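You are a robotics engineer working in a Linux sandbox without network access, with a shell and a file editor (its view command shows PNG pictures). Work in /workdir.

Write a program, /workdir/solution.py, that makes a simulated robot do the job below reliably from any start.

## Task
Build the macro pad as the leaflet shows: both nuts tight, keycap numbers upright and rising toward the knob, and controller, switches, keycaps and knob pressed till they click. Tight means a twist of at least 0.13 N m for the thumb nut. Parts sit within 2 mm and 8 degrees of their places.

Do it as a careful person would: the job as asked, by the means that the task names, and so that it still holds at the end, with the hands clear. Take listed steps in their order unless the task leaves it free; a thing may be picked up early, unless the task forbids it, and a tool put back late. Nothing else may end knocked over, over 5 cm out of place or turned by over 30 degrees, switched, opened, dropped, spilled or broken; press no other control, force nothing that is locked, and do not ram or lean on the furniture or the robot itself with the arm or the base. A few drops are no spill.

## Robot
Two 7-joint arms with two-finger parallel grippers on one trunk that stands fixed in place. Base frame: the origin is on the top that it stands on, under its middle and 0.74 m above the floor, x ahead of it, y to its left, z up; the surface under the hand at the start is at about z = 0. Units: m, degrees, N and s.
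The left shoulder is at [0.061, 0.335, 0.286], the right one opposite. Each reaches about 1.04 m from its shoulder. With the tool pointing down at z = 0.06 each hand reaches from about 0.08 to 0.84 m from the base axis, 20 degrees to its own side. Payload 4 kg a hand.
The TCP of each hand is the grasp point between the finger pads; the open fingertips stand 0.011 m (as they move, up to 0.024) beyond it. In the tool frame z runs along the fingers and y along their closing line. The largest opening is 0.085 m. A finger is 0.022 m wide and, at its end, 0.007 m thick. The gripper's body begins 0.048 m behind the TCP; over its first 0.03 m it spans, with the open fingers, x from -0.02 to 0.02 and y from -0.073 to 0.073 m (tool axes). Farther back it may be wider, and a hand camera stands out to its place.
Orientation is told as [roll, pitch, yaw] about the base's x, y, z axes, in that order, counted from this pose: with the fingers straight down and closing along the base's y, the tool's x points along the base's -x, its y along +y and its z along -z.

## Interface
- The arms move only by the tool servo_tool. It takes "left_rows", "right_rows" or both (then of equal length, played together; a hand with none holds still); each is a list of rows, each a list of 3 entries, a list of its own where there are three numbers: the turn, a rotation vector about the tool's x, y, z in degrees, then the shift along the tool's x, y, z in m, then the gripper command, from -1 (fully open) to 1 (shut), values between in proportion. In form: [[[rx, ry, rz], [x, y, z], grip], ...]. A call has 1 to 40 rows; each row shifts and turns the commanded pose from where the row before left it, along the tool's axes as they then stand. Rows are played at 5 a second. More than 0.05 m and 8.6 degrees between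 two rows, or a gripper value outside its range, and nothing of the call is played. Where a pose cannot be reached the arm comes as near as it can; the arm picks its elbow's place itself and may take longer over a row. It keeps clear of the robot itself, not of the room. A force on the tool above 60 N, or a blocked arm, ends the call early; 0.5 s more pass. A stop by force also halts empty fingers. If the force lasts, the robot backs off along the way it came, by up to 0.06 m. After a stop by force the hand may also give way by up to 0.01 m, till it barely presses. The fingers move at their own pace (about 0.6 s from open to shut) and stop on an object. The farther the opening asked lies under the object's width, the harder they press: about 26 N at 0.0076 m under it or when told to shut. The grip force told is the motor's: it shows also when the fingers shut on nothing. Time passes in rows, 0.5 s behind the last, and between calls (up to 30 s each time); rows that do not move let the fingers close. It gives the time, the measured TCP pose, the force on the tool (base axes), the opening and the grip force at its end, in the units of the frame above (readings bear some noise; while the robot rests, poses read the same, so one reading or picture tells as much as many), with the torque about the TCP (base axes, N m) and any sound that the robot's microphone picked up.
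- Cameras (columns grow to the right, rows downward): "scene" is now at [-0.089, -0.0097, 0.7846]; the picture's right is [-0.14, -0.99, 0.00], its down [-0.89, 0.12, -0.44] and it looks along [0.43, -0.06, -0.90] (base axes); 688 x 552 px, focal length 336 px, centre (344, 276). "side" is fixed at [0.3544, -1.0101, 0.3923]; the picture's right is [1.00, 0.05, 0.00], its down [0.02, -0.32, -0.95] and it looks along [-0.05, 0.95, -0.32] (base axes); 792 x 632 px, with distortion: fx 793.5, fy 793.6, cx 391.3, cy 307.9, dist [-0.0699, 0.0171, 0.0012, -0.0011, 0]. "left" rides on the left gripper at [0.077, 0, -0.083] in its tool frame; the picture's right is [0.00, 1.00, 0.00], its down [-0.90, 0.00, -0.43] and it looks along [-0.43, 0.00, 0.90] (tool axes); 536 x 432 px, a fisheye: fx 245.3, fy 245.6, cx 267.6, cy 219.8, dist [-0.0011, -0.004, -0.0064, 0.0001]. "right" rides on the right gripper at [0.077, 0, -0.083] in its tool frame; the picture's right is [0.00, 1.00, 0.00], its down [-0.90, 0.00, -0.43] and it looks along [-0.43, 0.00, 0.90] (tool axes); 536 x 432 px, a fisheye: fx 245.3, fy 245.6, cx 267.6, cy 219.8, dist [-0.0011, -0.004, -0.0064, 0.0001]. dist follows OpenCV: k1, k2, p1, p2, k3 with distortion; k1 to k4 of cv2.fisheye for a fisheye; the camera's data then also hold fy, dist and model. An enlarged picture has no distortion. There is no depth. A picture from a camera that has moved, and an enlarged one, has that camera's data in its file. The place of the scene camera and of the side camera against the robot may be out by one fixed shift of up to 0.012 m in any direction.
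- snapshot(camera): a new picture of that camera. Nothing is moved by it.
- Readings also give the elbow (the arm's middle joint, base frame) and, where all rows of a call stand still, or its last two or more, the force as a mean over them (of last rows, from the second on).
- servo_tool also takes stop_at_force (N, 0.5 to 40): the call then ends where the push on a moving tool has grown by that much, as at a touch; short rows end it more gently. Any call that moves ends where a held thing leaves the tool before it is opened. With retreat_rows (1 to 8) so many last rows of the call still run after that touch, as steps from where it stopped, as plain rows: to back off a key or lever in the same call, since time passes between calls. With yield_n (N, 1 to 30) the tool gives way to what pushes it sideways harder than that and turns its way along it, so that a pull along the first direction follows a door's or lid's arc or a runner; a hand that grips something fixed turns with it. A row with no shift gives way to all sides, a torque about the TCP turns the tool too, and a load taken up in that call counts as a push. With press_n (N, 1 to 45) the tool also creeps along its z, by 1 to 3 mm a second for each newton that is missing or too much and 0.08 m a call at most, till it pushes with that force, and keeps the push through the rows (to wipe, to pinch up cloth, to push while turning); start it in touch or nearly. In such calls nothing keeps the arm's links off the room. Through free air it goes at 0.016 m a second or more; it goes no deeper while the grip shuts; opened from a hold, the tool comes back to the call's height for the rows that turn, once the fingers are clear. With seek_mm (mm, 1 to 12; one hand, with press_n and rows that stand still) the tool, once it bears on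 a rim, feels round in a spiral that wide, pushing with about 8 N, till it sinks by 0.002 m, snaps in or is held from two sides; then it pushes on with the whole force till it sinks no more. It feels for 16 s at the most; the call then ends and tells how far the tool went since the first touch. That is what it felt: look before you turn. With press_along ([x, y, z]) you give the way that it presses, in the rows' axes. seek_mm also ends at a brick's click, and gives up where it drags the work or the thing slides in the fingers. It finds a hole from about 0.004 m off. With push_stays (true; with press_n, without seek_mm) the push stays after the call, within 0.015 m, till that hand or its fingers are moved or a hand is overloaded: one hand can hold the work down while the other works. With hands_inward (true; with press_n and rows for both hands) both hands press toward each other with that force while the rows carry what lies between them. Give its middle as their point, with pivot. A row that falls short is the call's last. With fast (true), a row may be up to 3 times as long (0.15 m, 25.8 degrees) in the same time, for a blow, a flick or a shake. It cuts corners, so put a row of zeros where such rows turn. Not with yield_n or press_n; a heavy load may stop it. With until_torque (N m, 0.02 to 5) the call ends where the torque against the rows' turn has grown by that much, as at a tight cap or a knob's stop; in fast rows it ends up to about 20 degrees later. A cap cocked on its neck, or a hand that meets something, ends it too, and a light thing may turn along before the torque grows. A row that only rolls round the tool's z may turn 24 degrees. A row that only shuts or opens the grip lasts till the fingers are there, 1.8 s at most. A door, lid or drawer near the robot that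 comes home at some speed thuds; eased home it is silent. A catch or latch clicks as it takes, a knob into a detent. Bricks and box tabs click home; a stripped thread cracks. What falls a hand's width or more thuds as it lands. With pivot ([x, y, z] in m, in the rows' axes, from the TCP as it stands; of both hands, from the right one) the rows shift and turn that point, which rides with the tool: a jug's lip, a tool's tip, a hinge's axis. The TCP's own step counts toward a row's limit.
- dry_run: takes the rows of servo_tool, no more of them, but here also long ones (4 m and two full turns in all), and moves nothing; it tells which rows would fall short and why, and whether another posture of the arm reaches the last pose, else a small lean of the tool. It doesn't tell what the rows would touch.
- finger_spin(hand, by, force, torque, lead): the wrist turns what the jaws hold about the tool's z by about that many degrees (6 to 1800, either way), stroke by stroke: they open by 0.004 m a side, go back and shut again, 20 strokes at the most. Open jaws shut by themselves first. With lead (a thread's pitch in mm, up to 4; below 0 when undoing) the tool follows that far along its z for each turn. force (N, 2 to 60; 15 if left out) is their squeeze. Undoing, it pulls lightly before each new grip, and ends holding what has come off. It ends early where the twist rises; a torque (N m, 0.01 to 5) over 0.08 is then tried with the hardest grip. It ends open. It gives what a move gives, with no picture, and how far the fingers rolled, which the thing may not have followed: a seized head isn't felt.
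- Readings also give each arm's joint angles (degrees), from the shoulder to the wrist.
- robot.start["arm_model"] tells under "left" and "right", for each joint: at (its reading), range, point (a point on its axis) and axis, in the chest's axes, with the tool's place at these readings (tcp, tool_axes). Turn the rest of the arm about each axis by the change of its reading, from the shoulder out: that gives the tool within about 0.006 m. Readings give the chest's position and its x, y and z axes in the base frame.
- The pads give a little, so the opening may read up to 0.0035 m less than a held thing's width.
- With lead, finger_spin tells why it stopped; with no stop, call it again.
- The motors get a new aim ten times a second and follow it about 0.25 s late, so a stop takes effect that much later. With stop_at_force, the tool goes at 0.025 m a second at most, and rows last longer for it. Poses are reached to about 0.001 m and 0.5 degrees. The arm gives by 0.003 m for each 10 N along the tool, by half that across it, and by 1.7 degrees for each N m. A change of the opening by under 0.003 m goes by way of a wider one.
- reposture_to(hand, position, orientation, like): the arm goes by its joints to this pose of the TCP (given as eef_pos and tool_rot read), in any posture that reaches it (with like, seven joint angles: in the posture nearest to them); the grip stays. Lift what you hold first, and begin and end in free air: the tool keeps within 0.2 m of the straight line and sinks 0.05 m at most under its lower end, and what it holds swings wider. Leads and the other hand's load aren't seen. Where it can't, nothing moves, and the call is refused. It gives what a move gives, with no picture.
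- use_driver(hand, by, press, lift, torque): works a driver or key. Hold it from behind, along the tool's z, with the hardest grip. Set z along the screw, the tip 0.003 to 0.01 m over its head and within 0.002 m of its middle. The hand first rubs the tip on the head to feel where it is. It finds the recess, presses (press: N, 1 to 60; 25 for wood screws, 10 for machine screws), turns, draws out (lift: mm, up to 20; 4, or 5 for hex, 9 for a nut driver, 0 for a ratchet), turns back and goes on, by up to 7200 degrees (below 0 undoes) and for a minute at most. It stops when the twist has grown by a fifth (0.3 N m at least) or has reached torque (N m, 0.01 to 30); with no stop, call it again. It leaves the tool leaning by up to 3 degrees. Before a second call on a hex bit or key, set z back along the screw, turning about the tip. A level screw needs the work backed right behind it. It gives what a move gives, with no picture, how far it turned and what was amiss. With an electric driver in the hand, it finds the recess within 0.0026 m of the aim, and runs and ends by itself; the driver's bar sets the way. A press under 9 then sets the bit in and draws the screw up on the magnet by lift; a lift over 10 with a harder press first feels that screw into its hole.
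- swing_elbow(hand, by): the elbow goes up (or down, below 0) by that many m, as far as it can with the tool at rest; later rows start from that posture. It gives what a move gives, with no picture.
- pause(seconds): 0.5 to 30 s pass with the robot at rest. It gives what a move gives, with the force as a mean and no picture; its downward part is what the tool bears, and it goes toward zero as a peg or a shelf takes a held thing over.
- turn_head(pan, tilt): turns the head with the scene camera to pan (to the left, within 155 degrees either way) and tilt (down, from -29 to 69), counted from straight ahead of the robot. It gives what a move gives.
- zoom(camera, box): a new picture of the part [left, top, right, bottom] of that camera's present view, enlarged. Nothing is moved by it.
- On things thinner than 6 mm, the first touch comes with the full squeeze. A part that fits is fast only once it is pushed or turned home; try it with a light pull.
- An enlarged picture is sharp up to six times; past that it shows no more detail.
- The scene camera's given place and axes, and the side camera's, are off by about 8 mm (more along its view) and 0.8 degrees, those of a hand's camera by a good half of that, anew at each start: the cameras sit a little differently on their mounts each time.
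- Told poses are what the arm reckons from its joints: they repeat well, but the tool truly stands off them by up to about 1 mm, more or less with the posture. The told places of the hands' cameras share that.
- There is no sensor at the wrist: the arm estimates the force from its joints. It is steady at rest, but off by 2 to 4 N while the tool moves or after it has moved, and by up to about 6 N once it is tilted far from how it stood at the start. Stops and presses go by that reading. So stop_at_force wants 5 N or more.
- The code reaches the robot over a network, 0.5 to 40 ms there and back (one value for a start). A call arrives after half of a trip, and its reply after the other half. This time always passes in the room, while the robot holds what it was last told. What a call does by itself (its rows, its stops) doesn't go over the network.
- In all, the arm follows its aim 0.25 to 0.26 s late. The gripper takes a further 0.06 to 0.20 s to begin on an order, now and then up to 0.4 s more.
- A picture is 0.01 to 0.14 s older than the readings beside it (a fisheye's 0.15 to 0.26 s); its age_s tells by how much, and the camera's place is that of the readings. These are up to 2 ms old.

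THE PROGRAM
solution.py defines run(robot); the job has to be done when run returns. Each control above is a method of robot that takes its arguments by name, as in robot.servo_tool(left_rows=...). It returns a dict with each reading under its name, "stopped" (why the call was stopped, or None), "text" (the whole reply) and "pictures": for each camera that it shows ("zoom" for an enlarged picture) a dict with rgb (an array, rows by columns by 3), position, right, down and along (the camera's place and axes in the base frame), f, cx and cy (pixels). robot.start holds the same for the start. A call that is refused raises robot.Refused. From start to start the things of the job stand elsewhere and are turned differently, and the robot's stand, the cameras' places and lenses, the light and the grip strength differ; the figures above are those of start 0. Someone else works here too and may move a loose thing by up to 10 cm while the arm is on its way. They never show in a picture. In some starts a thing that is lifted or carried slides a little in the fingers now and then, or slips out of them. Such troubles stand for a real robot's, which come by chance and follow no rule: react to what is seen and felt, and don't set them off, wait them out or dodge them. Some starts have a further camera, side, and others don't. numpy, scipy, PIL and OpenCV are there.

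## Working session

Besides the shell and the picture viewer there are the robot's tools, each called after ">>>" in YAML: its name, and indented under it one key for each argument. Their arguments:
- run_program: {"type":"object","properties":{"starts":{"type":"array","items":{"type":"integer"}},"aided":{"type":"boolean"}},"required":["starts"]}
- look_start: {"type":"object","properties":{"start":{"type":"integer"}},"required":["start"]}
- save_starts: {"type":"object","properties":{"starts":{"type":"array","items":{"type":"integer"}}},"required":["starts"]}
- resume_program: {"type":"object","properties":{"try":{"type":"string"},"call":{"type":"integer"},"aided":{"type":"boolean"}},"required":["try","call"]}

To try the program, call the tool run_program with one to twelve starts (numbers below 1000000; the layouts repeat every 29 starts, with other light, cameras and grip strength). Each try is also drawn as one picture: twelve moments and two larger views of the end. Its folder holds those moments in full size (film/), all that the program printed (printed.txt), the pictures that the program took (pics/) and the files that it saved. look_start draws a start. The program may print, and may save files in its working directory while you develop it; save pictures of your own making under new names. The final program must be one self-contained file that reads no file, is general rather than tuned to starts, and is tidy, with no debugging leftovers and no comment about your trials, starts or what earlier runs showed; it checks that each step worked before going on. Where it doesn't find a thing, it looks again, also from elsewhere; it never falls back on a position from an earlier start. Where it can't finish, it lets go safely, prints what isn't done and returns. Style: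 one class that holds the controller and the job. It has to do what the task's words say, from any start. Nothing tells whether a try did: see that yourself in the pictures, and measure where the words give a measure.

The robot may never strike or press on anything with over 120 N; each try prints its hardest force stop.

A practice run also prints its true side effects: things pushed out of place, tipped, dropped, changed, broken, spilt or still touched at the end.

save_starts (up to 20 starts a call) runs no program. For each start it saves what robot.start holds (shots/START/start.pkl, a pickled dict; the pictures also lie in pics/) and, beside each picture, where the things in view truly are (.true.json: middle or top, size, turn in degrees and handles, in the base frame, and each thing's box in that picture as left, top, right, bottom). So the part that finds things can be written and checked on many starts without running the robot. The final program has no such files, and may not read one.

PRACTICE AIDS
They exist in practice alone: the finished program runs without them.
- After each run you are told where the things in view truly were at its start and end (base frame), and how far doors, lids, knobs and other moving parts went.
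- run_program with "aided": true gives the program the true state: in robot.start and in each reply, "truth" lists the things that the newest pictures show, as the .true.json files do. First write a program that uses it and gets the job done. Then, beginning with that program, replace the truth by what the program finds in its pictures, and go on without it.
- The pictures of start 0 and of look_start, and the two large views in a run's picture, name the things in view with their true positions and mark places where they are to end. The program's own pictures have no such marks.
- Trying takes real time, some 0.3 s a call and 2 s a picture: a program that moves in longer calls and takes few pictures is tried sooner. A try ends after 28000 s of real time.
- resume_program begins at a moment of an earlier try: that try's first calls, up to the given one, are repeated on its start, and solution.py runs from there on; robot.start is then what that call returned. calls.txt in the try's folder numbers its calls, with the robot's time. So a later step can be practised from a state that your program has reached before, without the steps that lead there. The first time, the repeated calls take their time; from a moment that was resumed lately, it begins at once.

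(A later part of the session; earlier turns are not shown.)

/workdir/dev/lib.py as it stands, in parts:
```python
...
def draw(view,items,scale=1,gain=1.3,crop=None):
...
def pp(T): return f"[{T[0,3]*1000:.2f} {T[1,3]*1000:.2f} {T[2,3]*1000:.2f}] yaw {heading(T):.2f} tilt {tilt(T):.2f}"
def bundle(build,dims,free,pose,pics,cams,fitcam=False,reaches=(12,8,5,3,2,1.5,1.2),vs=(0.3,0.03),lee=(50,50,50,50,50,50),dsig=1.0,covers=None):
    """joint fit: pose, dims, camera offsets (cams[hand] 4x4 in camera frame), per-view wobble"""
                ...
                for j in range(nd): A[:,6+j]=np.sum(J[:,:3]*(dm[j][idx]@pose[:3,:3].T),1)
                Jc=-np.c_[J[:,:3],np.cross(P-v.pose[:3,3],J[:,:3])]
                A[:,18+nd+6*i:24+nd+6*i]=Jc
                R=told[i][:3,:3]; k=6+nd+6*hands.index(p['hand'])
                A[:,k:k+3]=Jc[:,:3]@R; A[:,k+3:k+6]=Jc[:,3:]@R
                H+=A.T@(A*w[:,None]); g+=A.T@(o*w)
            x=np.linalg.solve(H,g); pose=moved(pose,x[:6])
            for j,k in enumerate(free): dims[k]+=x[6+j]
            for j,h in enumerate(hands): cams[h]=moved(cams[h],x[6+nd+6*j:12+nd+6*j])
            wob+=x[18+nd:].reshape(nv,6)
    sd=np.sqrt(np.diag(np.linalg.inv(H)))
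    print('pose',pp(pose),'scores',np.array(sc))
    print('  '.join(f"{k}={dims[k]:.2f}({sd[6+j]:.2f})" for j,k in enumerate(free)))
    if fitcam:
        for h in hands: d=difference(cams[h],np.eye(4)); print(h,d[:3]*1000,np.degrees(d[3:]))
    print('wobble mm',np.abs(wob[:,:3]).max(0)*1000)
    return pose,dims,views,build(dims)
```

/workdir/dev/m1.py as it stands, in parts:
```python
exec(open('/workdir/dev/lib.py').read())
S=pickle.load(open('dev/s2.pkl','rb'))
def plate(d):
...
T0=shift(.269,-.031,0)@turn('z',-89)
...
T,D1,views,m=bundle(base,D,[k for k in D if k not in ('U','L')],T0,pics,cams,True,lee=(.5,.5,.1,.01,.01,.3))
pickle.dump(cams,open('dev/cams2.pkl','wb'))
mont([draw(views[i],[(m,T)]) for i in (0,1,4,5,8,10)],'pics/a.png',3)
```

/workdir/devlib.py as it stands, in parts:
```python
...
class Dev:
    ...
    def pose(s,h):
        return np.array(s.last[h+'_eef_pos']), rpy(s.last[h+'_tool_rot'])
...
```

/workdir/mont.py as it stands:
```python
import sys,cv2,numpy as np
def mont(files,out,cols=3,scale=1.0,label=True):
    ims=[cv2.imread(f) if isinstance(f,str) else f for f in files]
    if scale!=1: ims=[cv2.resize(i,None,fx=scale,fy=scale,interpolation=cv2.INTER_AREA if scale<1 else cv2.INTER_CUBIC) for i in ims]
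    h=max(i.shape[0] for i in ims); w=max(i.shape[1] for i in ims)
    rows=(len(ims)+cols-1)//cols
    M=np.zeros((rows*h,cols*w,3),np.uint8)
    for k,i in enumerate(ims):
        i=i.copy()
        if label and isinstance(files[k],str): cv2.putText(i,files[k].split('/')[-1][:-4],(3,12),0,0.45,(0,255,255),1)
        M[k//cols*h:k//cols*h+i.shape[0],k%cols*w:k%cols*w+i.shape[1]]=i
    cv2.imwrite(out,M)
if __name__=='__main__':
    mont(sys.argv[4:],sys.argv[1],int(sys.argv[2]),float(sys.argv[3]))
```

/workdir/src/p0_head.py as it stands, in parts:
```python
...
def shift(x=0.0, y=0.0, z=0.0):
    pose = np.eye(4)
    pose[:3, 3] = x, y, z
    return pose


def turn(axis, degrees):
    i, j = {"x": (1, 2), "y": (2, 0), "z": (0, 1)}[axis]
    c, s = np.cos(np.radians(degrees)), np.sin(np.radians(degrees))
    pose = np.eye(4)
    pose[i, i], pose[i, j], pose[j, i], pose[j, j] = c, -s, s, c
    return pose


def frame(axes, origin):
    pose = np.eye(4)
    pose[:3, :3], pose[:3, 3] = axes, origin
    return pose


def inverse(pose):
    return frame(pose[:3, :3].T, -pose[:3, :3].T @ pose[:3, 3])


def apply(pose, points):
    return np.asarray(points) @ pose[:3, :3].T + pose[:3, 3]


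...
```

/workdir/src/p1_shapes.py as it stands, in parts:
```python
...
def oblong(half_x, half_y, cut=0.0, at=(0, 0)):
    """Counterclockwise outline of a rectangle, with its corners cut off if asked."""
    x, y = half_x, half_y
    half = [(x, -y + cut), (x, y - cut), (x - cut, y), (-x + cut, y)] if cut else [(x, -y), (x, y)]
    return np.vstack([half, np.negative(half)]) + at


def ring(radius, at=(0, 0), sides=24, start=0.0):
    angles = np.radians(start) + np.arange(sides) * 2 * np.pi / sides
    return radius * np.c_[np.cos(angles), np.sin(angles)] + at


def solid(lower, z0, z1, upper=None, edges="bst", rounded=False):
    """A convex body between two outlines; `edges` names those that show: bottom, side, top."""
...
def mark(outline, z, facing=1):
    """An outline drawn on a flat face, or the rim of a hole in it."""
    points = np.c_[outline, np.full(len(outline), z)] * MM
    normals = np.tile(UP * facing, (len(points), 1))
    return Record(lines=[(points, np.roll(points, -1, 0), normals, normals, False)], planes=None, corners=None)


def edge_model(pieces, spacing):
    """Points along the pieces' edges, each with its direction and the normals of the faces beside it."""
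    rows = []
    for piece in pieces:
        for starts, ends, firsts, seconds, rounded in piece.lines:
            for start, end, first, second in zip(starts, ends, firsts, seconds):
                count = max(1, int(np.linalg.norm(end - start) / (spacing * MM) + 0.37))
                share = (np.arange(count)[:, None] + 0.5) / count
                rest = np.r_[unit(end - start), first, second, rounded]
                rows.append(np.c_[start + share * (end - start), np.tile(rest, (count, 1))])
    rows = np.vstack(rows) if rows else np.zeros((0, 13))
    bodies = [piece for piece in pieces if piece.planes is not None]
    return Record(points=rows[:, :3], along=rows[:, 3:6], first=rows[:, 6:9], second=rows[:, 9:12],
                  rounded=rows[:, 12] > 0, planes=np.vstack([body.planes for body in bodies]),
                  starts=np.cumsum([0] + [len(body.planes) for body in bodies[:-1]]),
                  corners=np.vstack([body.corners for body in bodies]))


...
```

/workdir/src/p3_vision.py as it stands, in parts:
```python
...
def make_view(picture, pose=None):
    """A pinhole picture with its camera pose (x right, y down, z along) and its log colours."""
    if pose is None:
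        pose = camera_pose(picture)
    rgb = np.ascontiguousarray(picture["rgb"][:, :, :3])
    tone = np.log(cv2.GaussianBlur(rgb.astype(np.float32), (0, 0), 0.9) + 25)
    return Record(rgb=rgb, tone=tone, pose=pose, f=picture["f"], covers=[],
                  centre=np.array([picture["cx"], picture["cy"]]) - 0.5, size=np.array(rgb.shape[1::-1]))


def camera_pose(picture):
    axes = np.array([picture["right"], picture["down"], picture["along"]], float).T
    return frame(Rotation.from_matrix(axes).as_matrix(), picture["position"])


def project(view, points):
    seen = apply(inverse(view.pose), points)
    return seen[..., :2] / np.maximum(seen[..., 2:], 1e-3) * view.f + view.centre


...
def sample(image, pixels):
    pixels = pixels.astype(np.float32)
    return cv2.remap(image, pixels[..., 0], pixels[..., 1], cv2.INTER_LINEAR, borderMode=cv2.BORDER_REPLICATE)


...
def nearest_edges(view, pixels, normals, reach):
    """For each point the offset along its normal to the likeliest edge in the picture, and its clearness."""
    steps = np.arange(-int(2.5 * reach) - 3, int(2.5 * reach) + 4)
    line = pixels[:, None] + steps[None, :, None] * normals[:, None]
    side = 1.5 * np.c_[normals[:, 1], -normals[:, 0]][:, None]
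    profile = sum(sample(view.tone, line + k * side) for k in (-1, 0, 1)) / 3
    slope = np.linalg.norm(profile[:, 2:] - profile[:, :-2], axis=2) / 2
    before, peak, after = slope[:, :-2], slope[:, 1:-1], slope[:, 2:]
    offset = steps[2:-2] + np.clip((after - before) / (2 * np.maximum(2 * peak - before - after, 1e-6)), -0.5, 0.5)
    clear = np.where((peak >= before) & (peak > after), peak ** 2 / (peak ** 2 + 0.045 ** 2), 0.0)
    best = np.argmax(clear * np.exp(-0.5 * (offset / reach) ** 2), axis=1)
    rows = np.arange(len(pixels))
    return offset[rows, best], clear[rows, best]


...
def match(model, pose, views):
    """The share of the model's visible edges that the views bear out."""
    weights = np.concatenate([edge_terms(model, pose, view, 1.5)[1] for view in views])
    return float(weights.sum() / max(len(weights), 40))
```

View /workdir/pics/a.png

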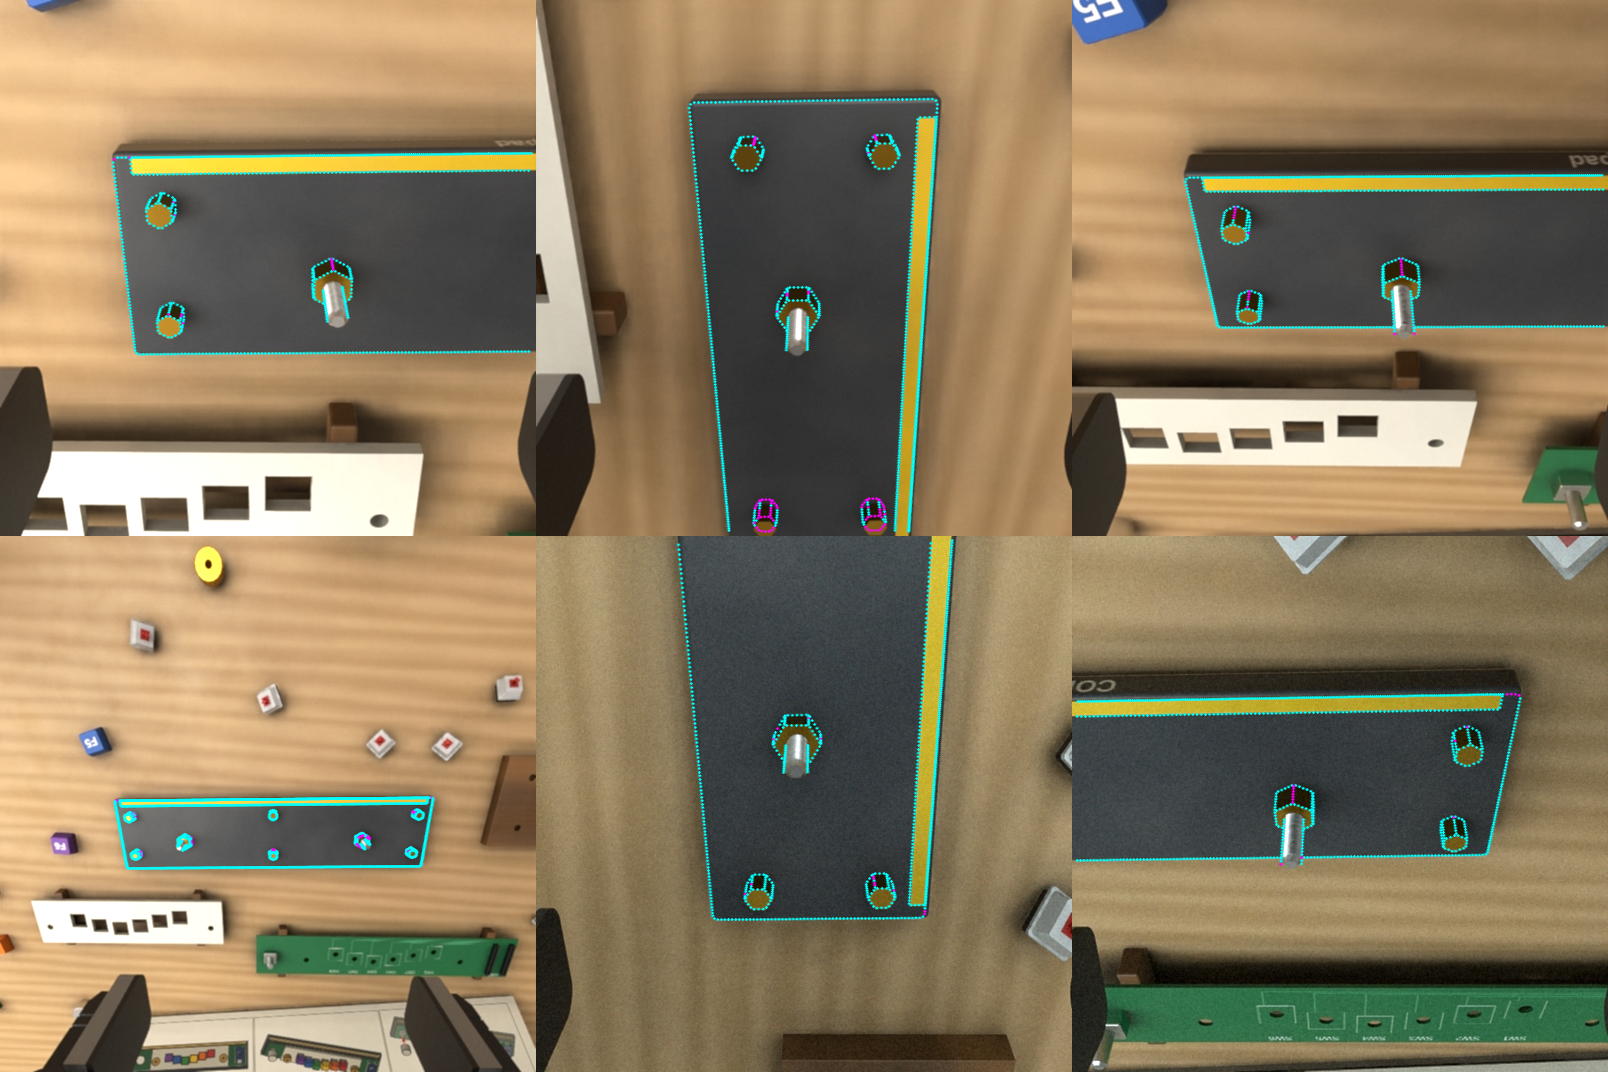

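```bash
cd /workdir; cat > dev/m2.py <<'EOF'
exec(open('/workdir/dev/m1.py').read().split("cams={")[0])
cams=pickle.load(open('dev/cams2.pkl','rb'))
def board(d):
    ps=[solid(oblong(d['L'],d['W']),0,d['T'])]
    for i in range(6): ps.append(mark(ring(d['h'],(d['x0']+d['p']*i,d[f'y{i}']),16),d['T']))
    for s in (-1,1): ps.append(mark(ring(d['r'],(s*d['sx'],d['sy']),16),d['T']))
    for s in (-1,1): ps.append(solid(oblong(d['kw'],d['kl'],at=(d['kx']+s*d['ks'],d['ky'])),d['T'],d['kh']))
    ps.append(solid(oblong(d['e'],d['e'],at=(d['ex'],d['ey'])),d['T'],d['eh']))
    ps.append(solid(ring(d['er'],(d['ex'],d['ey']),16),d['eh'],d['e1'],edges='s',rounded=True))
    ps.append(solid(ring(d['er'],(d['ex'],d['ey']),16),d['e1'],d['e2'],upper=ring(d['er2'],(d['ex'],d['ey']),16),edges='t'))
    return edge_model(ps,1.0)
ims=[]
D=dict(L=87,W=22,T=5,h=7.1,x0=-47.5,p=19,y0=-6,y1=-2,y2=3,y3=6,y4=3,y5=-2,r=2.7,sx=76,sy=5)
pics=[s for s in S if s['name']=='plate']; T0=shift(.353,-.165,0.012)@turn('z',-90)
T,D1,views,m=bundle(plate,D,[],T0,pics,cams,False,reaches=(20,12,8,5),lee=(2,2,.1,.01,.01,1))
T,D1,views,m=bundle(plate,D,[k for k in D if k not in ('W',)],T,pics,cams,True,lee=(.5,.5,.1,.01,.01,.3),reaches=(5,3,2,1.5,1.2))
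ims+=[draw(views[i],[(m,T)]) for i in (0,3)]
D=dict(L=126,W=22,T=1.6,h=2.6,x0=-47.5,p=19,y0=-6,y1=-2,y2=3,y3=6,y4=3,y5=-2,r=2.7,sx=76,sy=5,kw=2.5,kl=17,kx=-112,ks=7.6,ky=0,kh=6.6,e=6,ex=112,ey=0,eh=8,er=3,e1=21,e2=22,er2=2)
pics=[s for s in S if s['name']=='board']; T0=shift(.39,.079,0.012)@turn('z',-90)
T,D1,views,m=bundle(board,D,[],T0,pics,cams,False,reaches=(20,12,8,5),lee=(2,2,.1,.01,.01,1))
T,D1,views,m=bundle(board,D,[k for k in D if k not in ('W',)],T,pics,cams,True,lee=(.5,.5,.1,.01,.01,.3),reaches=(8,5,3,2,1.5,1.2))
ims+=[draw(views[i],[(m,T)]) for i in (1,3,6,7)]
pickle.dump(cams,open('dev/cams2b.pkl','wb'))
def base(d):
    ps=[solid(oblong(d['L'],d['W'],0.8),0,d['T'],edges='tb'),mark(oblong(d['sl'],d['sw'],at=(0,d['sy'])),d['T'])]
    for x,y in [(-d['px'],d['py1']),(-d['px'],d['py2']),(d['px'],d['py1']),(d['px'],d['py2']),(0,d['py3']),(0,d['py4'])]:
        ps.append(solid(ring(d['pr'],(x,y),6,30),d['T'],d['H']))
    for s in (-1,1):
        at=(s*d['ux'],d['uy'])
        ps+=[solid(ring(d['hr'],at,6,30),d['T'],d['H']),solid(ring(d['ur'],at,16),d['H'],d['U'],edges='s',rounded=True),solid(ring(d['ur'],at,16),d['U'],d['U2'],upper=ring(d['ur2'],at,16),edges='t')]
    return edge_model(ps,1.0)
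D=dict(L=131,W=30,T=8,sl=127,sw=2.25,sy=-27,px=120,py1=16,py2=-16,py3=17,py4=-17,pr=3.6,H=15,ux=76,uy=5,hr=5.6,ur=2.5,U=33,U2=34,ur2=1.7)
pics=[s for s in S if s['name']=='base']; T0=shift(.269,-.031,0)@turn('z',-89.35)
T,D1,views,m=bundle(base,D,[k for k in D if k not in ('U',)],T0,pics,cams,False,lee=(.5,.5,.5,.01,.01,.3))
mont(ims,'pics/a.png',3)
EOF
python3 dev/m2.py
```

```text
pose [352.09 -163.87 12.00] yaw -90.18 tilt 0.00 scores [0.963 0.964 0.965 0.959]

wobble mm [0.193 0.224 0.083]
pose [352.30 -163.90 12.01] yaw -90.13 tilt 0.00 scores [0.856 0.969 0.967 0.938]
L=86.42(0.20)  T=4.15(0.24)  h=6.56(0.05)  x0=-47.03(0.18)  p=18.85(0.06)  y0=-5.90(0.17)  y1=-1.94(0.17)  y2=2.99(0.17)  y3=5.98(0.18)  y4=3.02(0.18)  y5=-1.92(0.18)  r=2.27(0.12)  sx=75.36(0.23)  sy=4.94(0.18)
left [0. 0. 0.] [0. 0. 0.]
right [-3.025 -0.414  0.076] [ 0.142 -0.389 -0.292]
wobble mm [0.257 0.235 0.081]
pose [387.96 81.58 12.13] yaw -90.37 tilt 0.00 scores [0.793 0.635 0.569 0.828 0.872 0.584 0.309 0.903 0.899 0.888]

wobble mm [0.534 0.479 0.399]
pose [388.26 80.99 12.12] yaw -90.29 tilt 0.00 scores [0.731 0.577 0.34  0.735 0.857 0.554 0.223 0.89  0.899 0.837]
L=126.02(0.10)  T=-0.00(0.06)  h=2.43(0.10)  x0=-47.54(0.25)  p=19.05(0.08)  y0=-6.22(0.21)  y1=-1.99(0.38)  y2=3.05(0.38)  y3=6.06(0.39)  y4=3.06(0.38)  y5=-1.98(0.28)  r=2.80(0.06)  sx=76.11(0.12)  sy=5.05(0.09)  kw=1.94(0.03)  kl=17.24(0.07)  kx=-111.66(0.10)  ks=7.14(0.02)  ky=0.31(0.07)  kh=3.67(0.11)  e=6.03(0.03)  ex=112.12(0.10)  ey=0.03(0.06)  eh=6.32(0.13)  er=3.00(0.05)  e1=21.00(1.00)  e2=21.79(0.24)  er2=1.62(0.11)
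left [ 0.44  -0.205  4.235] [ 0.199 -0.441 -0.175]
right [0. 0. 0.] [ 0. -0.  0.]
wobble mm [0.304 0.397 0.32 ]
pose [269.77 -30.55 -0.83] yaw -89.26 tilt 0.00 scores [0.523 0.526 0.824 0.404 0.632 0.671 0.65  0.737 0.658 0.77  0.819]
L=131.55(0.12)  W=29.20(0.04)  T=9.75(0.09)  sl=127.31(0.34)  sw=0.00(0.02)  sy=-29.18(0.04)  px=120.40(0.12)  py1=16.50(0.08)  py2=-15.70(0.08)  py3=17.65(0.20)  py4=-16.51(0.19)  pr=3.57(0.04)  H=15.95(0.16)  ux=74.35(0.11)  uy=2.91(0.06)  hr=2.27(0.07)  ur=0.01(0.04)  U2=32.48(0.23)  ur2=0.04(0.08)
wobble mm [2.056 0.5   1.107]
```

View /workdir/pics/a.png

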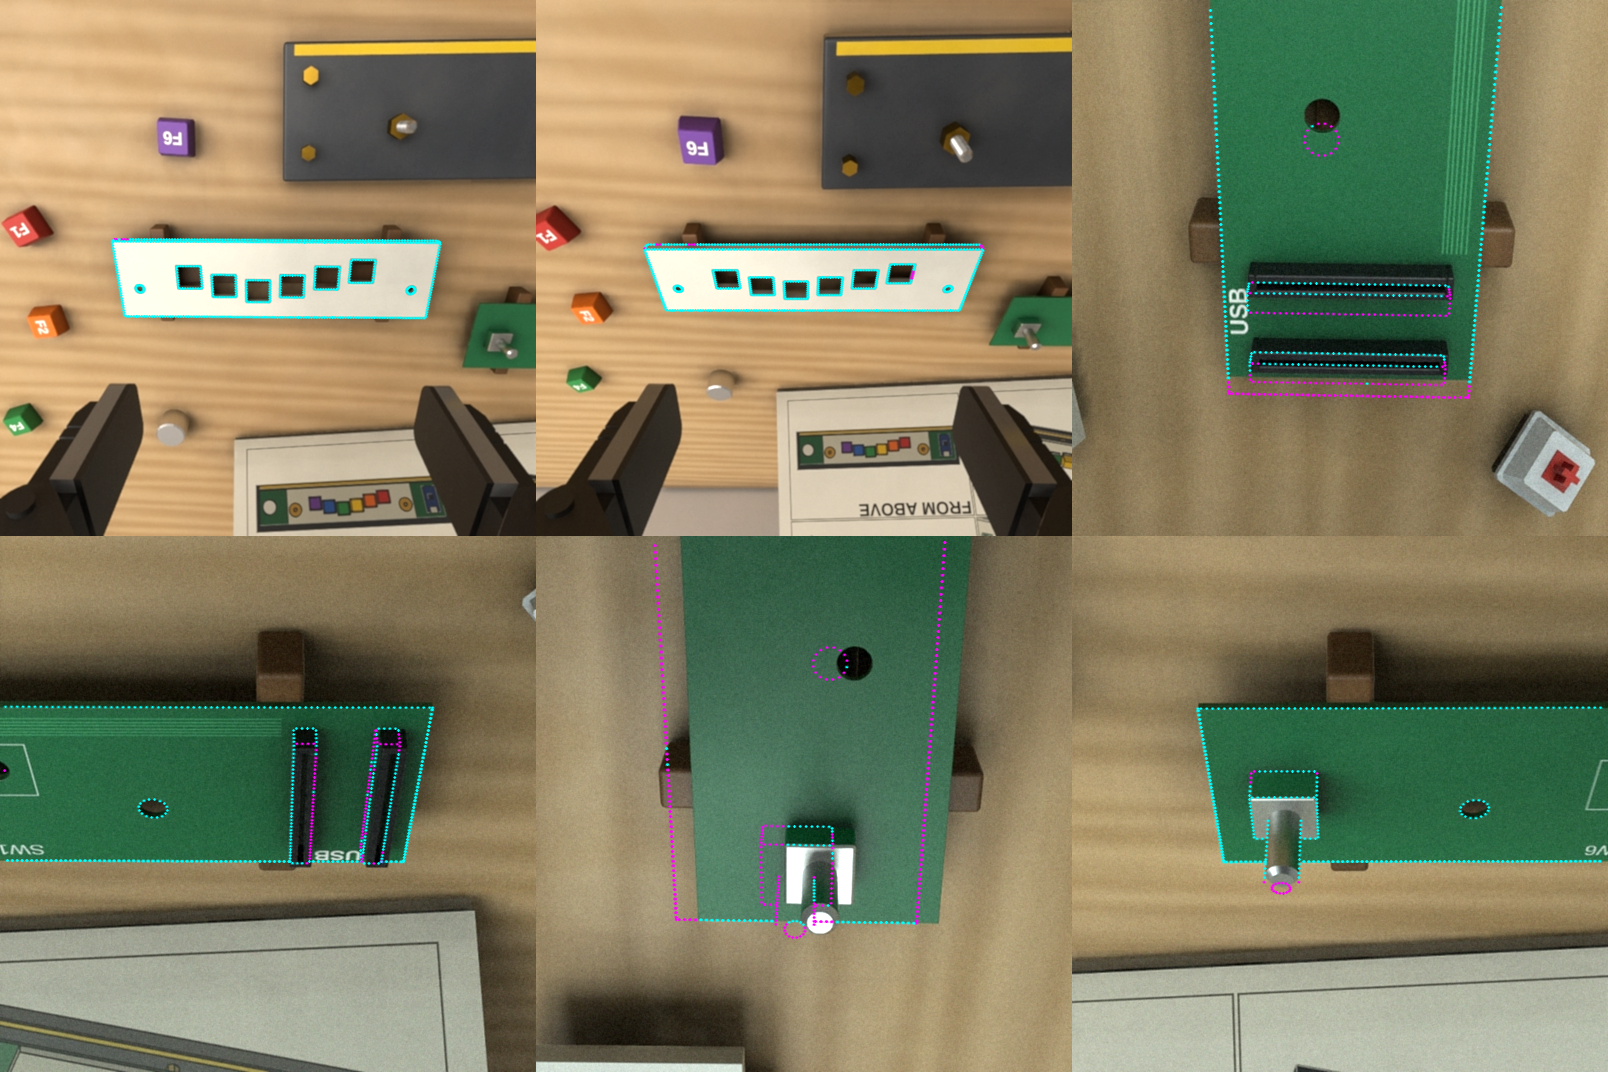

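```bash
cd /workdir; python3 - <<'EOF'
import re
s=open('src/p3_vision.py').read()
s=s.replace('''    tone = np.log(cv2.GaussianBlur(rgb.astype(np.float32), (0, 0), 0.9) + 25)
''','''    tone = cv2.GaussianBlur(rgb.astype(np.float32), (0, 0), 0.9)
''').replace(" and its log colours"," and a smoothed copy")
s=s.replace('''    clear = np.where((peak >= before) & (peak > after), peak ** 2 / (peak ** 2 + 0.045 ** 2), 0.0)
''','''    faint = 0.045 * (profile[:, 2:-2].mean(2) + 25)
    clear = np.where((peak >= before) & (peak > after), peak ** 2 / (peak ** 2 + faint ** 2), 0.0)
''')
open('src/p3_vision.py','w').write(s)
s=open('dev/lib.py').read()
s=s.replace("for j,h in enumerate(hands): cams[h]=moved","for j,h in enumerate(hands):\n                if fitcam and any(p['hand']==h for p in pics): cams[h]=moved")
open('dev/lib.py','w').write(s)
s=open('dev/m2.py').read()
s=s.replace("not in ('W',)],T,pics,cams,True,lee=(.5,.5,.1,.01,.01,.3),reaches=(8","not in ('W','T','e1')],T,pics,cams,True,lee=(.5,.5,.1,.01,.01,.3),reaches=(8")
s=s.replace("kh=6.6","kh=5.3").replace("e1=21,e2=22","e1=21,e2=22")
s=s.replace("D=dict(L=131,W=30,T=8,","D=dict(L=131,W=30,T=8,").replace("mont(ims,","ims=ims[2:]+[draw(views[i],[(m,T)]) for i in (4,10)]\nmont(ims,")
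open('dev/m2.py','w').write(s)
EOF
python3 dev/m2.py
```

```text
pose [352.12 -163.87 12.00] yaw -90.17 tilt 0.00 scores [0.965 0.971 0.972 0.963]

wobble mm [0.167 0.218 0.081]
pose [352.30 -163.92 12.00] yaw -90.12 tilt 0.00 scores [0.857 0.979 0.978 0.946]
L=86.90(0.20)  T=4.17(0.24)  h=6.90(0.05)  x0=-47.39(0.18)  p=18.99(0.05)  y0=-5.96(0.17)  y1=-1.98(0.17)  y2=2.98(0.17)  y3=6.01(0.18)  y4=3.03(0.18)  y5=-1.97(0.18)  r=2.57(0.12)  sx=75.87(0.23)  sy=4.97(0.18)
left [-1.273 -0.312  2.581] [-0.489 -0.476  0.047]
right [-3.018 -0.71  -1.446] [ 0.036 -0.395 -0.298]
wobble mm [0.278 0.235 0.065]
pose [390.12 79.13 12.01] yaw -90.41 tilt 0.00 scores [0.818 0.895 0.816 0.801 0.89  0.843 0.882 0.89  0.918 0.894]

wobble mm [0.421 0.619 0.29 ]
pose [390.27 78.97 11.98] yaw -90.34 tilt 0.00 scores [0.73  0.898 0.763 0.81  0.786 0.814 0.81  0.883 0.845 0.801]
L=126.01(0.09)  h=2.76(0.07)  x0=-47.70(0.17)  p=19.07(0.06)  y0=-6.02(0.16)  y1=-2.13(0.38)  y2=2.91(0.39)  y3=5.90(0.39)  y4=2.90(0.39)  y5=-2.04(0.17)  r=2.87(0.04)  sx=76.01(0.10)  sy=5.00(0.06)  kw=2.12(0.02)  kl=17.19(0.04)  kx=-111.98(0.09)  ks=7.59(0.02)  ky=0.02(0.05)  kh=6.45(0.07)  e=5.89(0.03)  ex=112.03(0.10)  ey=0.02(0.04)  eh=7.87(0.11)  er=3.01(0.04)  e2=21.75(0.13)  er2=2.04(0.07)
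left [-1.732  2.23   3.977] [ 0.242 -0.408 -0.113]
right [-3.018 -0.71  -1.446] [ 0.036 -0.395 -0.298]
wobble mm [0.44  0.188 0.262]
pose [269.45 -30.84 0.95] yaw -89.24 tilt 0.01 scores [0.76  0.87  0.868 0.728 0.807 0.818 0.861 0.785 0.832 0.794 0.849]
L=130.13(0.11)  W=29.02(0.03)  T=9.58(0.09)  sl=125.78(0.15)  sw=2.12(0.02)  sy=-26.91(0.04)  px=118.62(0.10)  py1=15.48(0.06)  py2=-16.45(0.06)  py3=16.53(0.14)  py4=-17.36(0.13)  pr=3.53(0.03)  H=16.62(0.12)  ux=75.55(0.09)  uy=4.55(0.04)  hr=5.52(0.04)  ur=2.46(0.04)  U2=33.53(0.37)  ur2=1.60(0.12)
wobble mm [0.89  0.532 0.893]
```

View /workdir/pics/a.png

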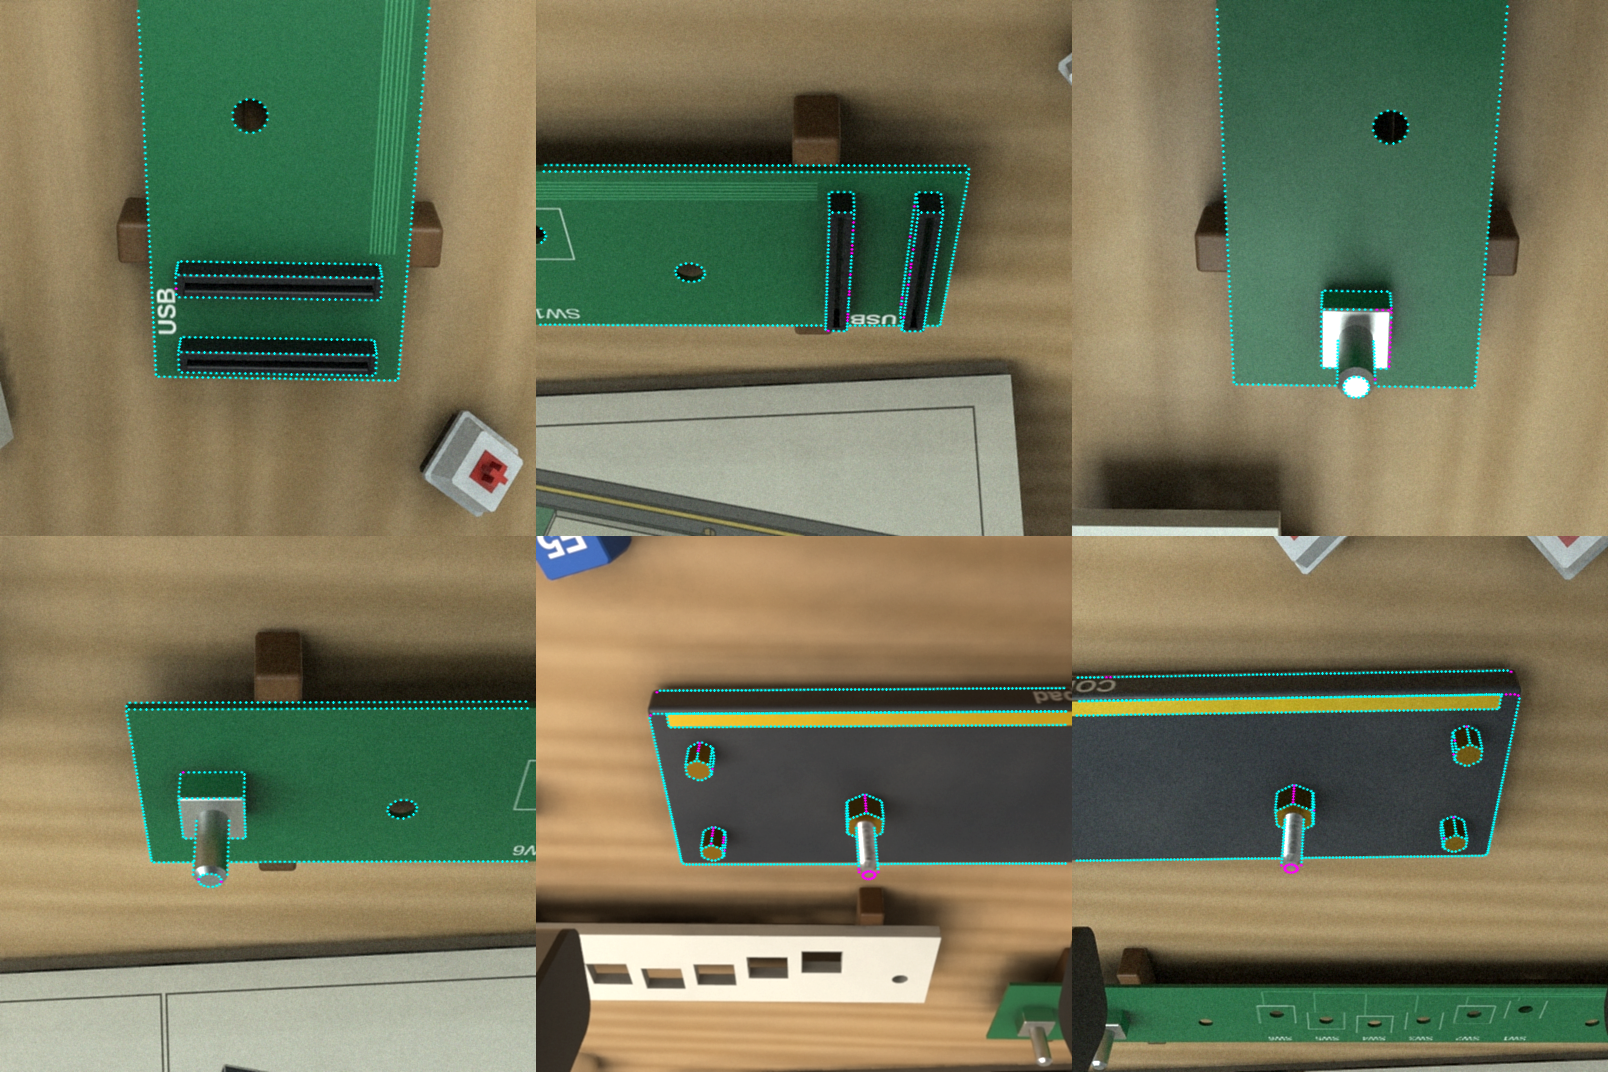

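```bash
cd /workdir; cat > dev/m3.py <<'EOF'
exec(open('/workdir/dev/lib.py').read())
S=pickle.load(open('dev/s2.pkl','rb')); cams=pickle.load(open('dev/cams2b.pkl','rb'))
def switch(d):
    ps=[solid(oblong(d['b0'],d['b0'],0.7),d['z0'],0,upper=oblong(d['b'],d['b'],0.7),edges='bs'),solid(oblong(d['f'],d['f'],d['fc']),0,d['z1']),
        solid(oblong(d['u0'],d['u0'],d['c0']),d['z1'],d['z2'],upper=oblong(d['u1'],d['u1'],d['c1'])),
        solid(oblong(d['q'],d['q']),d['z2'],d['z3'],edges='t'),solid(oblong(d['a'],d['t']),d['z3'],d['z4'],edges='ts'),solid(oblong(d['t'],d['a']),d['z3'],d['z4'],edges='ts'),solid(ring(2,sides=12),-8.3,-5,edges='')]
    return edge_model(ps,0.5)
def cap(d):
    return edge_model([solid(oblong(d['a'],d['a'],d['c0']),0,d['h'],upper=oblong(d['b'],d['b'],d['c1']))],0.5)
def nut(d):
    return edge_model([solid(ring(d['r'],sides=32),0,d['h'],rounded=True),mark(ring(d['q']),d['h'])],0.5)
ims=[]
D=dict(b0=6.8,b=6.95,z0=-5,f=7.8,fc=0.8,z1=1,u0=7,c0=0.7,z2=6,u1=5.3,c1=0.6,q=3,z3=6.2,a=2,t=0.6,z4=9.8)
pics=[s for s in S if s['name']=='switch']
best=None
for a in range(4):
    T0=shift(.199,.051,.008)@turn('z',45+90*a)@turn('x',31)@shift(z=-0.0007)
    v=[make_view(p,camera_pose(p)@cams['left']) for p in pics]; m=switch(D)
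    T=fit(m,T0,v,(2,2,2,3,3,3),(12,8,5,3)); sc=match(m,T,v); print(a,sc,pp(T))
    if best is None or sc>best[0]: best=sc,T
T,D1,views,m=bundle(switch,D,[],best[1],pics,cams,False,reaches=(8,5,3),lee=(2,2,2,3,3,3))
T,D1,views,m=bundle(switch,D,[k for k in D if k not in('f','z3','b')],T,pics,cams,False,reaches=(3,2,1.5,1.2),lee=(2,2,2,3,3,3),vs=(0.5,.03),dsig=0.5)
ims+=[draw(views[i],[(m,T)],2,crop=536) for i in (0,2,4)]
D=dict(a=9,c0=0.7,h=12,b=6.5,c1=0.6); pics=[s for s in S if s['name']=='cap']
T,D1,views,m=bundle(cap,D,[],shift(.326,-.303,0)@turn('z',-67),pics,cams,False,reaches=(12,8,5,3),lee=(2,2,1,.01,.01,3))
T,D1,views,m=bundle(cap,D,[k for k in D if k!='a'],T,pics,cams,False,reaches=(5,3,2,1.5,1.2),lee=(2,2,1,.01,.01,3))
ims+=[draw(views[0],[(m,T)],2,crop=536)]
g=(np.mgrid[0:536,0:536][::-1].transpose(1,2,0)-268)*0.03*MM; P=np.dstack([g[...,0],-g[...,1],g[...,0]*0+D1['h']*MM])
ims+=[sample(views[0].rgb[:,:,::-1].copy(),project(views[0],apply(T,P)))]
D=dict(r=9,h=12,q=2.6); pics=[s for s in S if s['name']=='nut']
T,D1,views,m=bundle(nut,D,list(D),shift(.38,-.402,0),pics,cams,False,reaches=(12,8,5,3,2,1.3),lee=(2,2,1,.01,.01,3))
ims+=[draw(views[2],[(m,T)],2,crop=536)]
mont(ims,'pics/a.png',3)
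mont([cv2.resize(np.clip(S[i]['rgb'][y:y+h,x:x+h,::-1]*2.0,0,255).astype(np.uint8),(536,536),interpolation=cv2.INTER_CUBIC) for i,x,y,h in [(0,30,150,180),(1,150,130,240),(4,160,60,280)]],'pics/b.png',3)
EOF
python3 dev/m3.py
```

```text
0 0.2697678977366793 [199.07 51.14 7.82] yaw 48.87 tilt 29.30
1 0.22440643865165583 [199.35 51.32 7.69] yaw 133.92 tilt 21.55
2 0.2653046607323503 [199.18 51.02 7.88] yaw -139.55 tilt 27.24
3 0.4314428536684498 [199.13 51.32 7.52] yaw -45.24 tilt 31.58
pose [199.01 51.15 7.87] yaw -44.77 tilt 31.18 scores [0.67  0.665 0.674 0.671 0.664]

wobble mm [0.427 0.361 0.29 ]
pose [198.67 50.79 8.47] yaw -45.09 tilt 31.35 scores [0.746 0.733 0.693 0.731 0.66 ]
b0=6.38(0.04)  z0=-5.74(0.07)  fc=0.71(0.05)  z1=0.14(0.04)  u0=6.94(0.02)  c0=0.60(0.06)  z2=5.62(0.04)  u1=5.83(0.02)  c1=0.54(0.05)  q=3.02(0.03)  a=2.04(0.03)  t=0.67(0.02)  z4=9.42(0.05)
wobble mm [0.675 0.275 0.461]
pose [325.71 -301.91 0.67] yaw -67.01 tilt 0.00 scores [0.486 0.453 0.484]

wobble mm [0.352 0.468 0.043]
pose [325.74 -301.90 -0.13] yaw -66.62 tilt 0.00 scores [0.694 0.644 0.618]
c0=0.50(0.07)  h=11.17(0.10)  b=7.39(0.02)  c1=0.65(0.05)
wobble mm [0.196 0.303 0.103]
pose [380.28 -401.16 0.82] yaw 0.67 tilt 0.00 scores [0.498 0.637 0.485]
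r=8.50(0.03)  h=10.64(0.12)  q=2.51(0.04)
wobble mm [0.202 0.326 0.233]
```

View /workdir/pics/a.png

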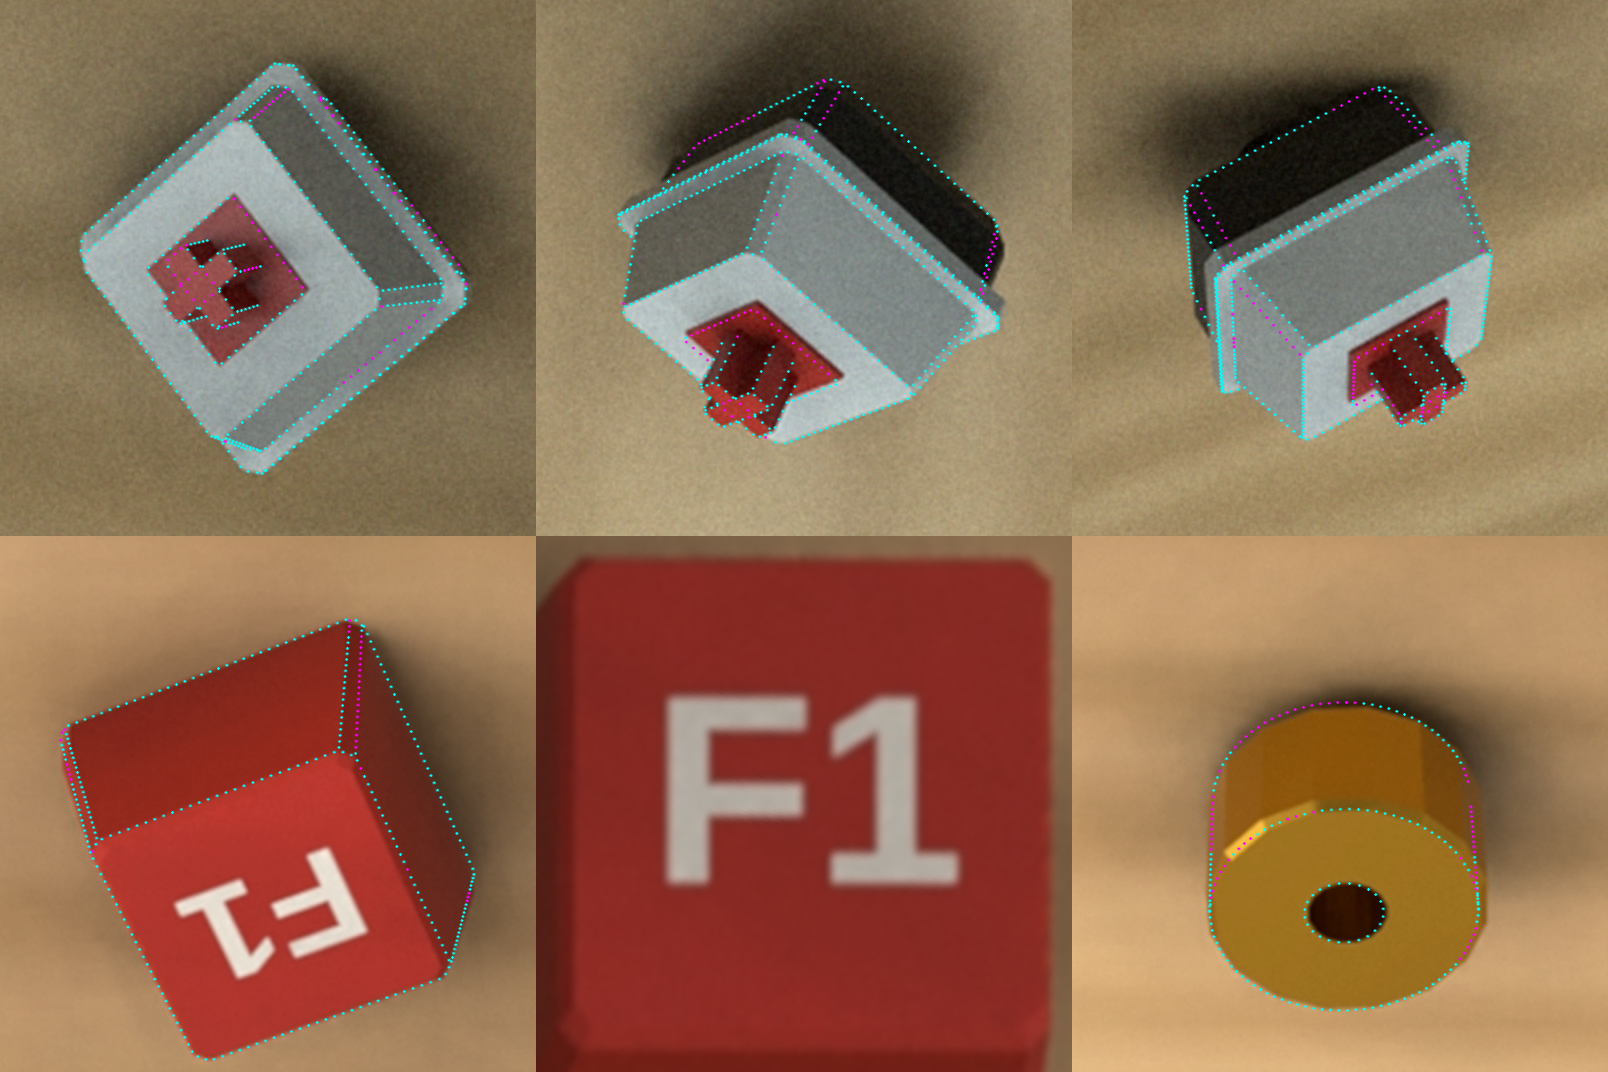

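View /workdir/pics/b.png

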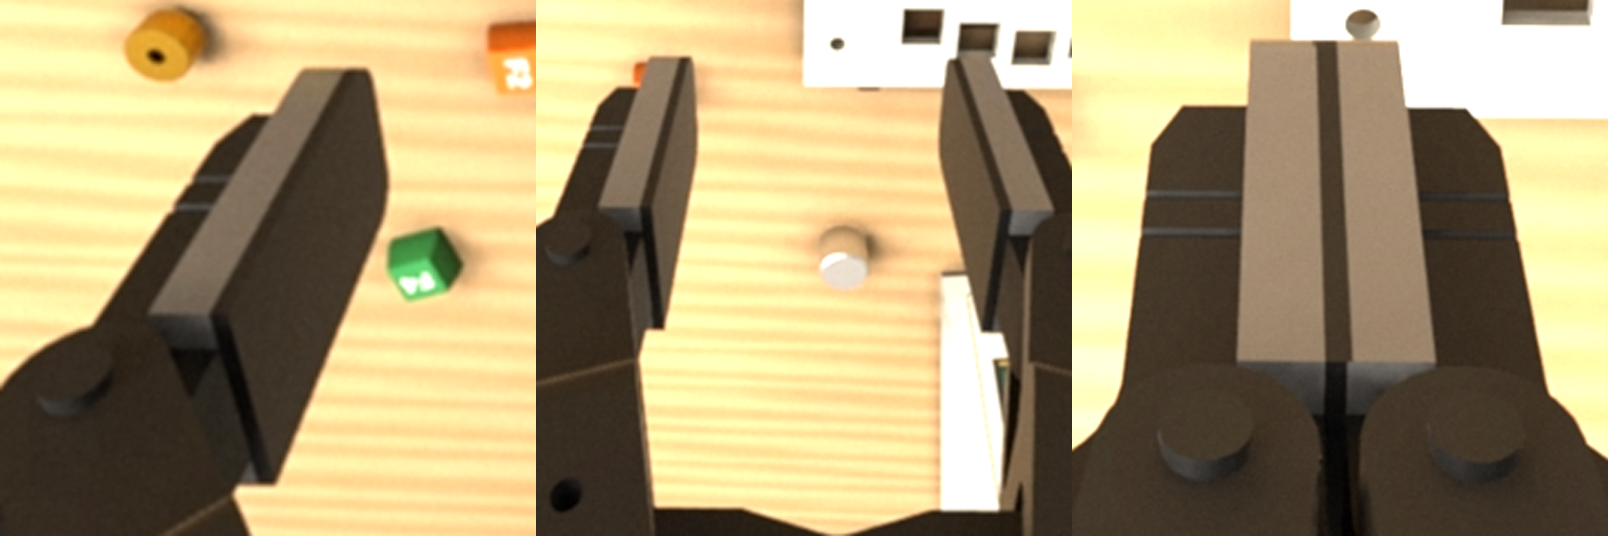

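```bash
cd /workdir; python3 - <<'EOF'
s=open('src/p1_shapes.py').read()
s=s.replace('''def edge_model(pieces, spacing):''','''def placed(pieces, pose):
    """The pieces, moved by the pose."""
    axes, result = pose[:3, :3].T, []
    for piece in pieces:
        lines = [(apply(pose, starts), apply(pose, ends), firsts @ axes, seconds @ axes, rounded)
                 for starts, ends, firsts, seconds, rounded in piece.lines]
        body = piece.planes is not None
        result.append(Record(lines=lines, planes=piece.planes @ inverse(pose) if body else None,
                             corners=apply(pose, piece.corners) if body else None))
    return result


def edge_model(pieces, spacing):''')
open('src/p1_shapes.py','w').write(s)
EOF
cat > dev/m4.py <<'EOF'
exec(open('/workdir/dev/lib.py').read())
from scipy.optimize import least_squares
S=pickle.load(open('dev/s2.pkl','rb')); cams=pickle.load(open('dev/cams2b.pkl','rb'))
def pads(d):
    a=np.radians([0,30,60,90]); r=d['r']; X=11
    half=np.c_[X-r+r*np.cos(a),-r+r*np.sin(a)]
    o=np.vstack([[[X,-d['len']]],half,half[::-1]*[-1,1],[[-X,-d['len']]]])
    ps=[]
    for s in (0,180):
        T=turn('z',s)@shift(0,-d['w']/2*MM,d['tip']*MM)@turn('x',90)
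        ps+=placed([solid(o,0,d['t']),solid(o,0,d['s'],edges='t')],T)
    return edge_model(ps,0.6)
ims=[]
for i in range(5):
    p=S[i]; w=p['width']*1000
    D=dict(w=w,tip=np.sqrt(57.1**2-(w/2-4.9)**2)-32.7,t=7.2,s=0.8,len=37.5,r=3)
    T0=frame(p['tool'][1],p['tool'][0]); print('w',w,'tip',D['tip'], apply(inverse(T0),p['position']))
    T,D1,views,m=bundle(pads,D,[],T0,[p],cams,False,reaches=(8,5,3,2),lee=(1,1,1,.05,.05,.05),vs=(.001,.0001))
    T,D1,views,m=bundle(pads,D,['w','t','len','r'],T,[p],cams,False,reaches=(3,2,1.3),lee=(1,1,1,.05,.05,.05),vs=(.001,.0001))
    print('   off',(inverse(T0)@T)[:3,3]*1000)
    ims.append(draw(views[0],[(m,T)],2 if i else 1,2.0,crop=536))
mont(ims,'pics/a.png',3)
EOF
python3 dev/m4.py | grep -v -e wobble -e '^$'
```

```text
w 85.1 tip 10.228865580166456 [ 0.077  0.    -0.084]
pose [299.75 -249.18 148.51] yaw 180.00 tilt 179.90 scores [0.678]
pose [298.97 -249.18 148.94] yaw 180.00 tilt 179.91 scores [0.692]
w=84.85(0.45)  t=6.13(0.11)  len=37.11(0.32)  r=4.20(0.44)
   off [1.032 0.618 0.955]
w 42.2 tip 22.053721334718425 [ 0.077  0.    -0.083]
pose [299.68 -249.37 148.90] yaw -179.99 tilt 179.91 scores [0.699]
pose [299.44 -249.16 149.21] yaw -179.99 tilt 179.91 scores [0.681]
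w=42.76(0.30)  t=6.36(0.12)  len=37.14(0.47)  r=3.84(0.64)
   off [0.561 0.644 0.688]
w 21.5 tip 24.09953785023255 [ 0.077  0.    -0.084]
pose [300.52 -249.28 148.39] yaw -180.00 tilt 179.91 scores [0.717]
pose [300.38 -249.11 148.59] yaw 180.00 tilt 179.91 scores [0.675]
w=22.12(0.19)  t=6.52(0.12)  len=37.06(0.53)  r=3.29(0.70)
   off [-0.379  0.69   1.212]
w 0.0 tip 24.189366317441078 [ 0.077  0.    -0.084]
pose [300.57 -249.43 148.48] yaw 180.00 tilt 179.90 scores [0.556]
pose [300.86 -249.15 148.47] yaw 180.00 tilt 179.91 scores [0.61]
w=-0.32(0.11)  t=5.95(0.11)  len=36.91(0.56)  r=2.94(0.74)
   off [-0.864  0.652  1.328]
w 0.0 tip 24.189366317441078 [ 0.077  0.    -0.084]
pose [300.46 -249.68 148.26] yaw -179.98 tilt 179.88 scores [0.352]
pose [300.67 -249.73 148.43] yaw -179.96 tilt 179.87 scores [0.409]
w=0.00(0.05)  t=6.35(0.07)  len=37.01(0.51)  r=2.67(0.62)
   off [-0.668  0.07   1.373]
```

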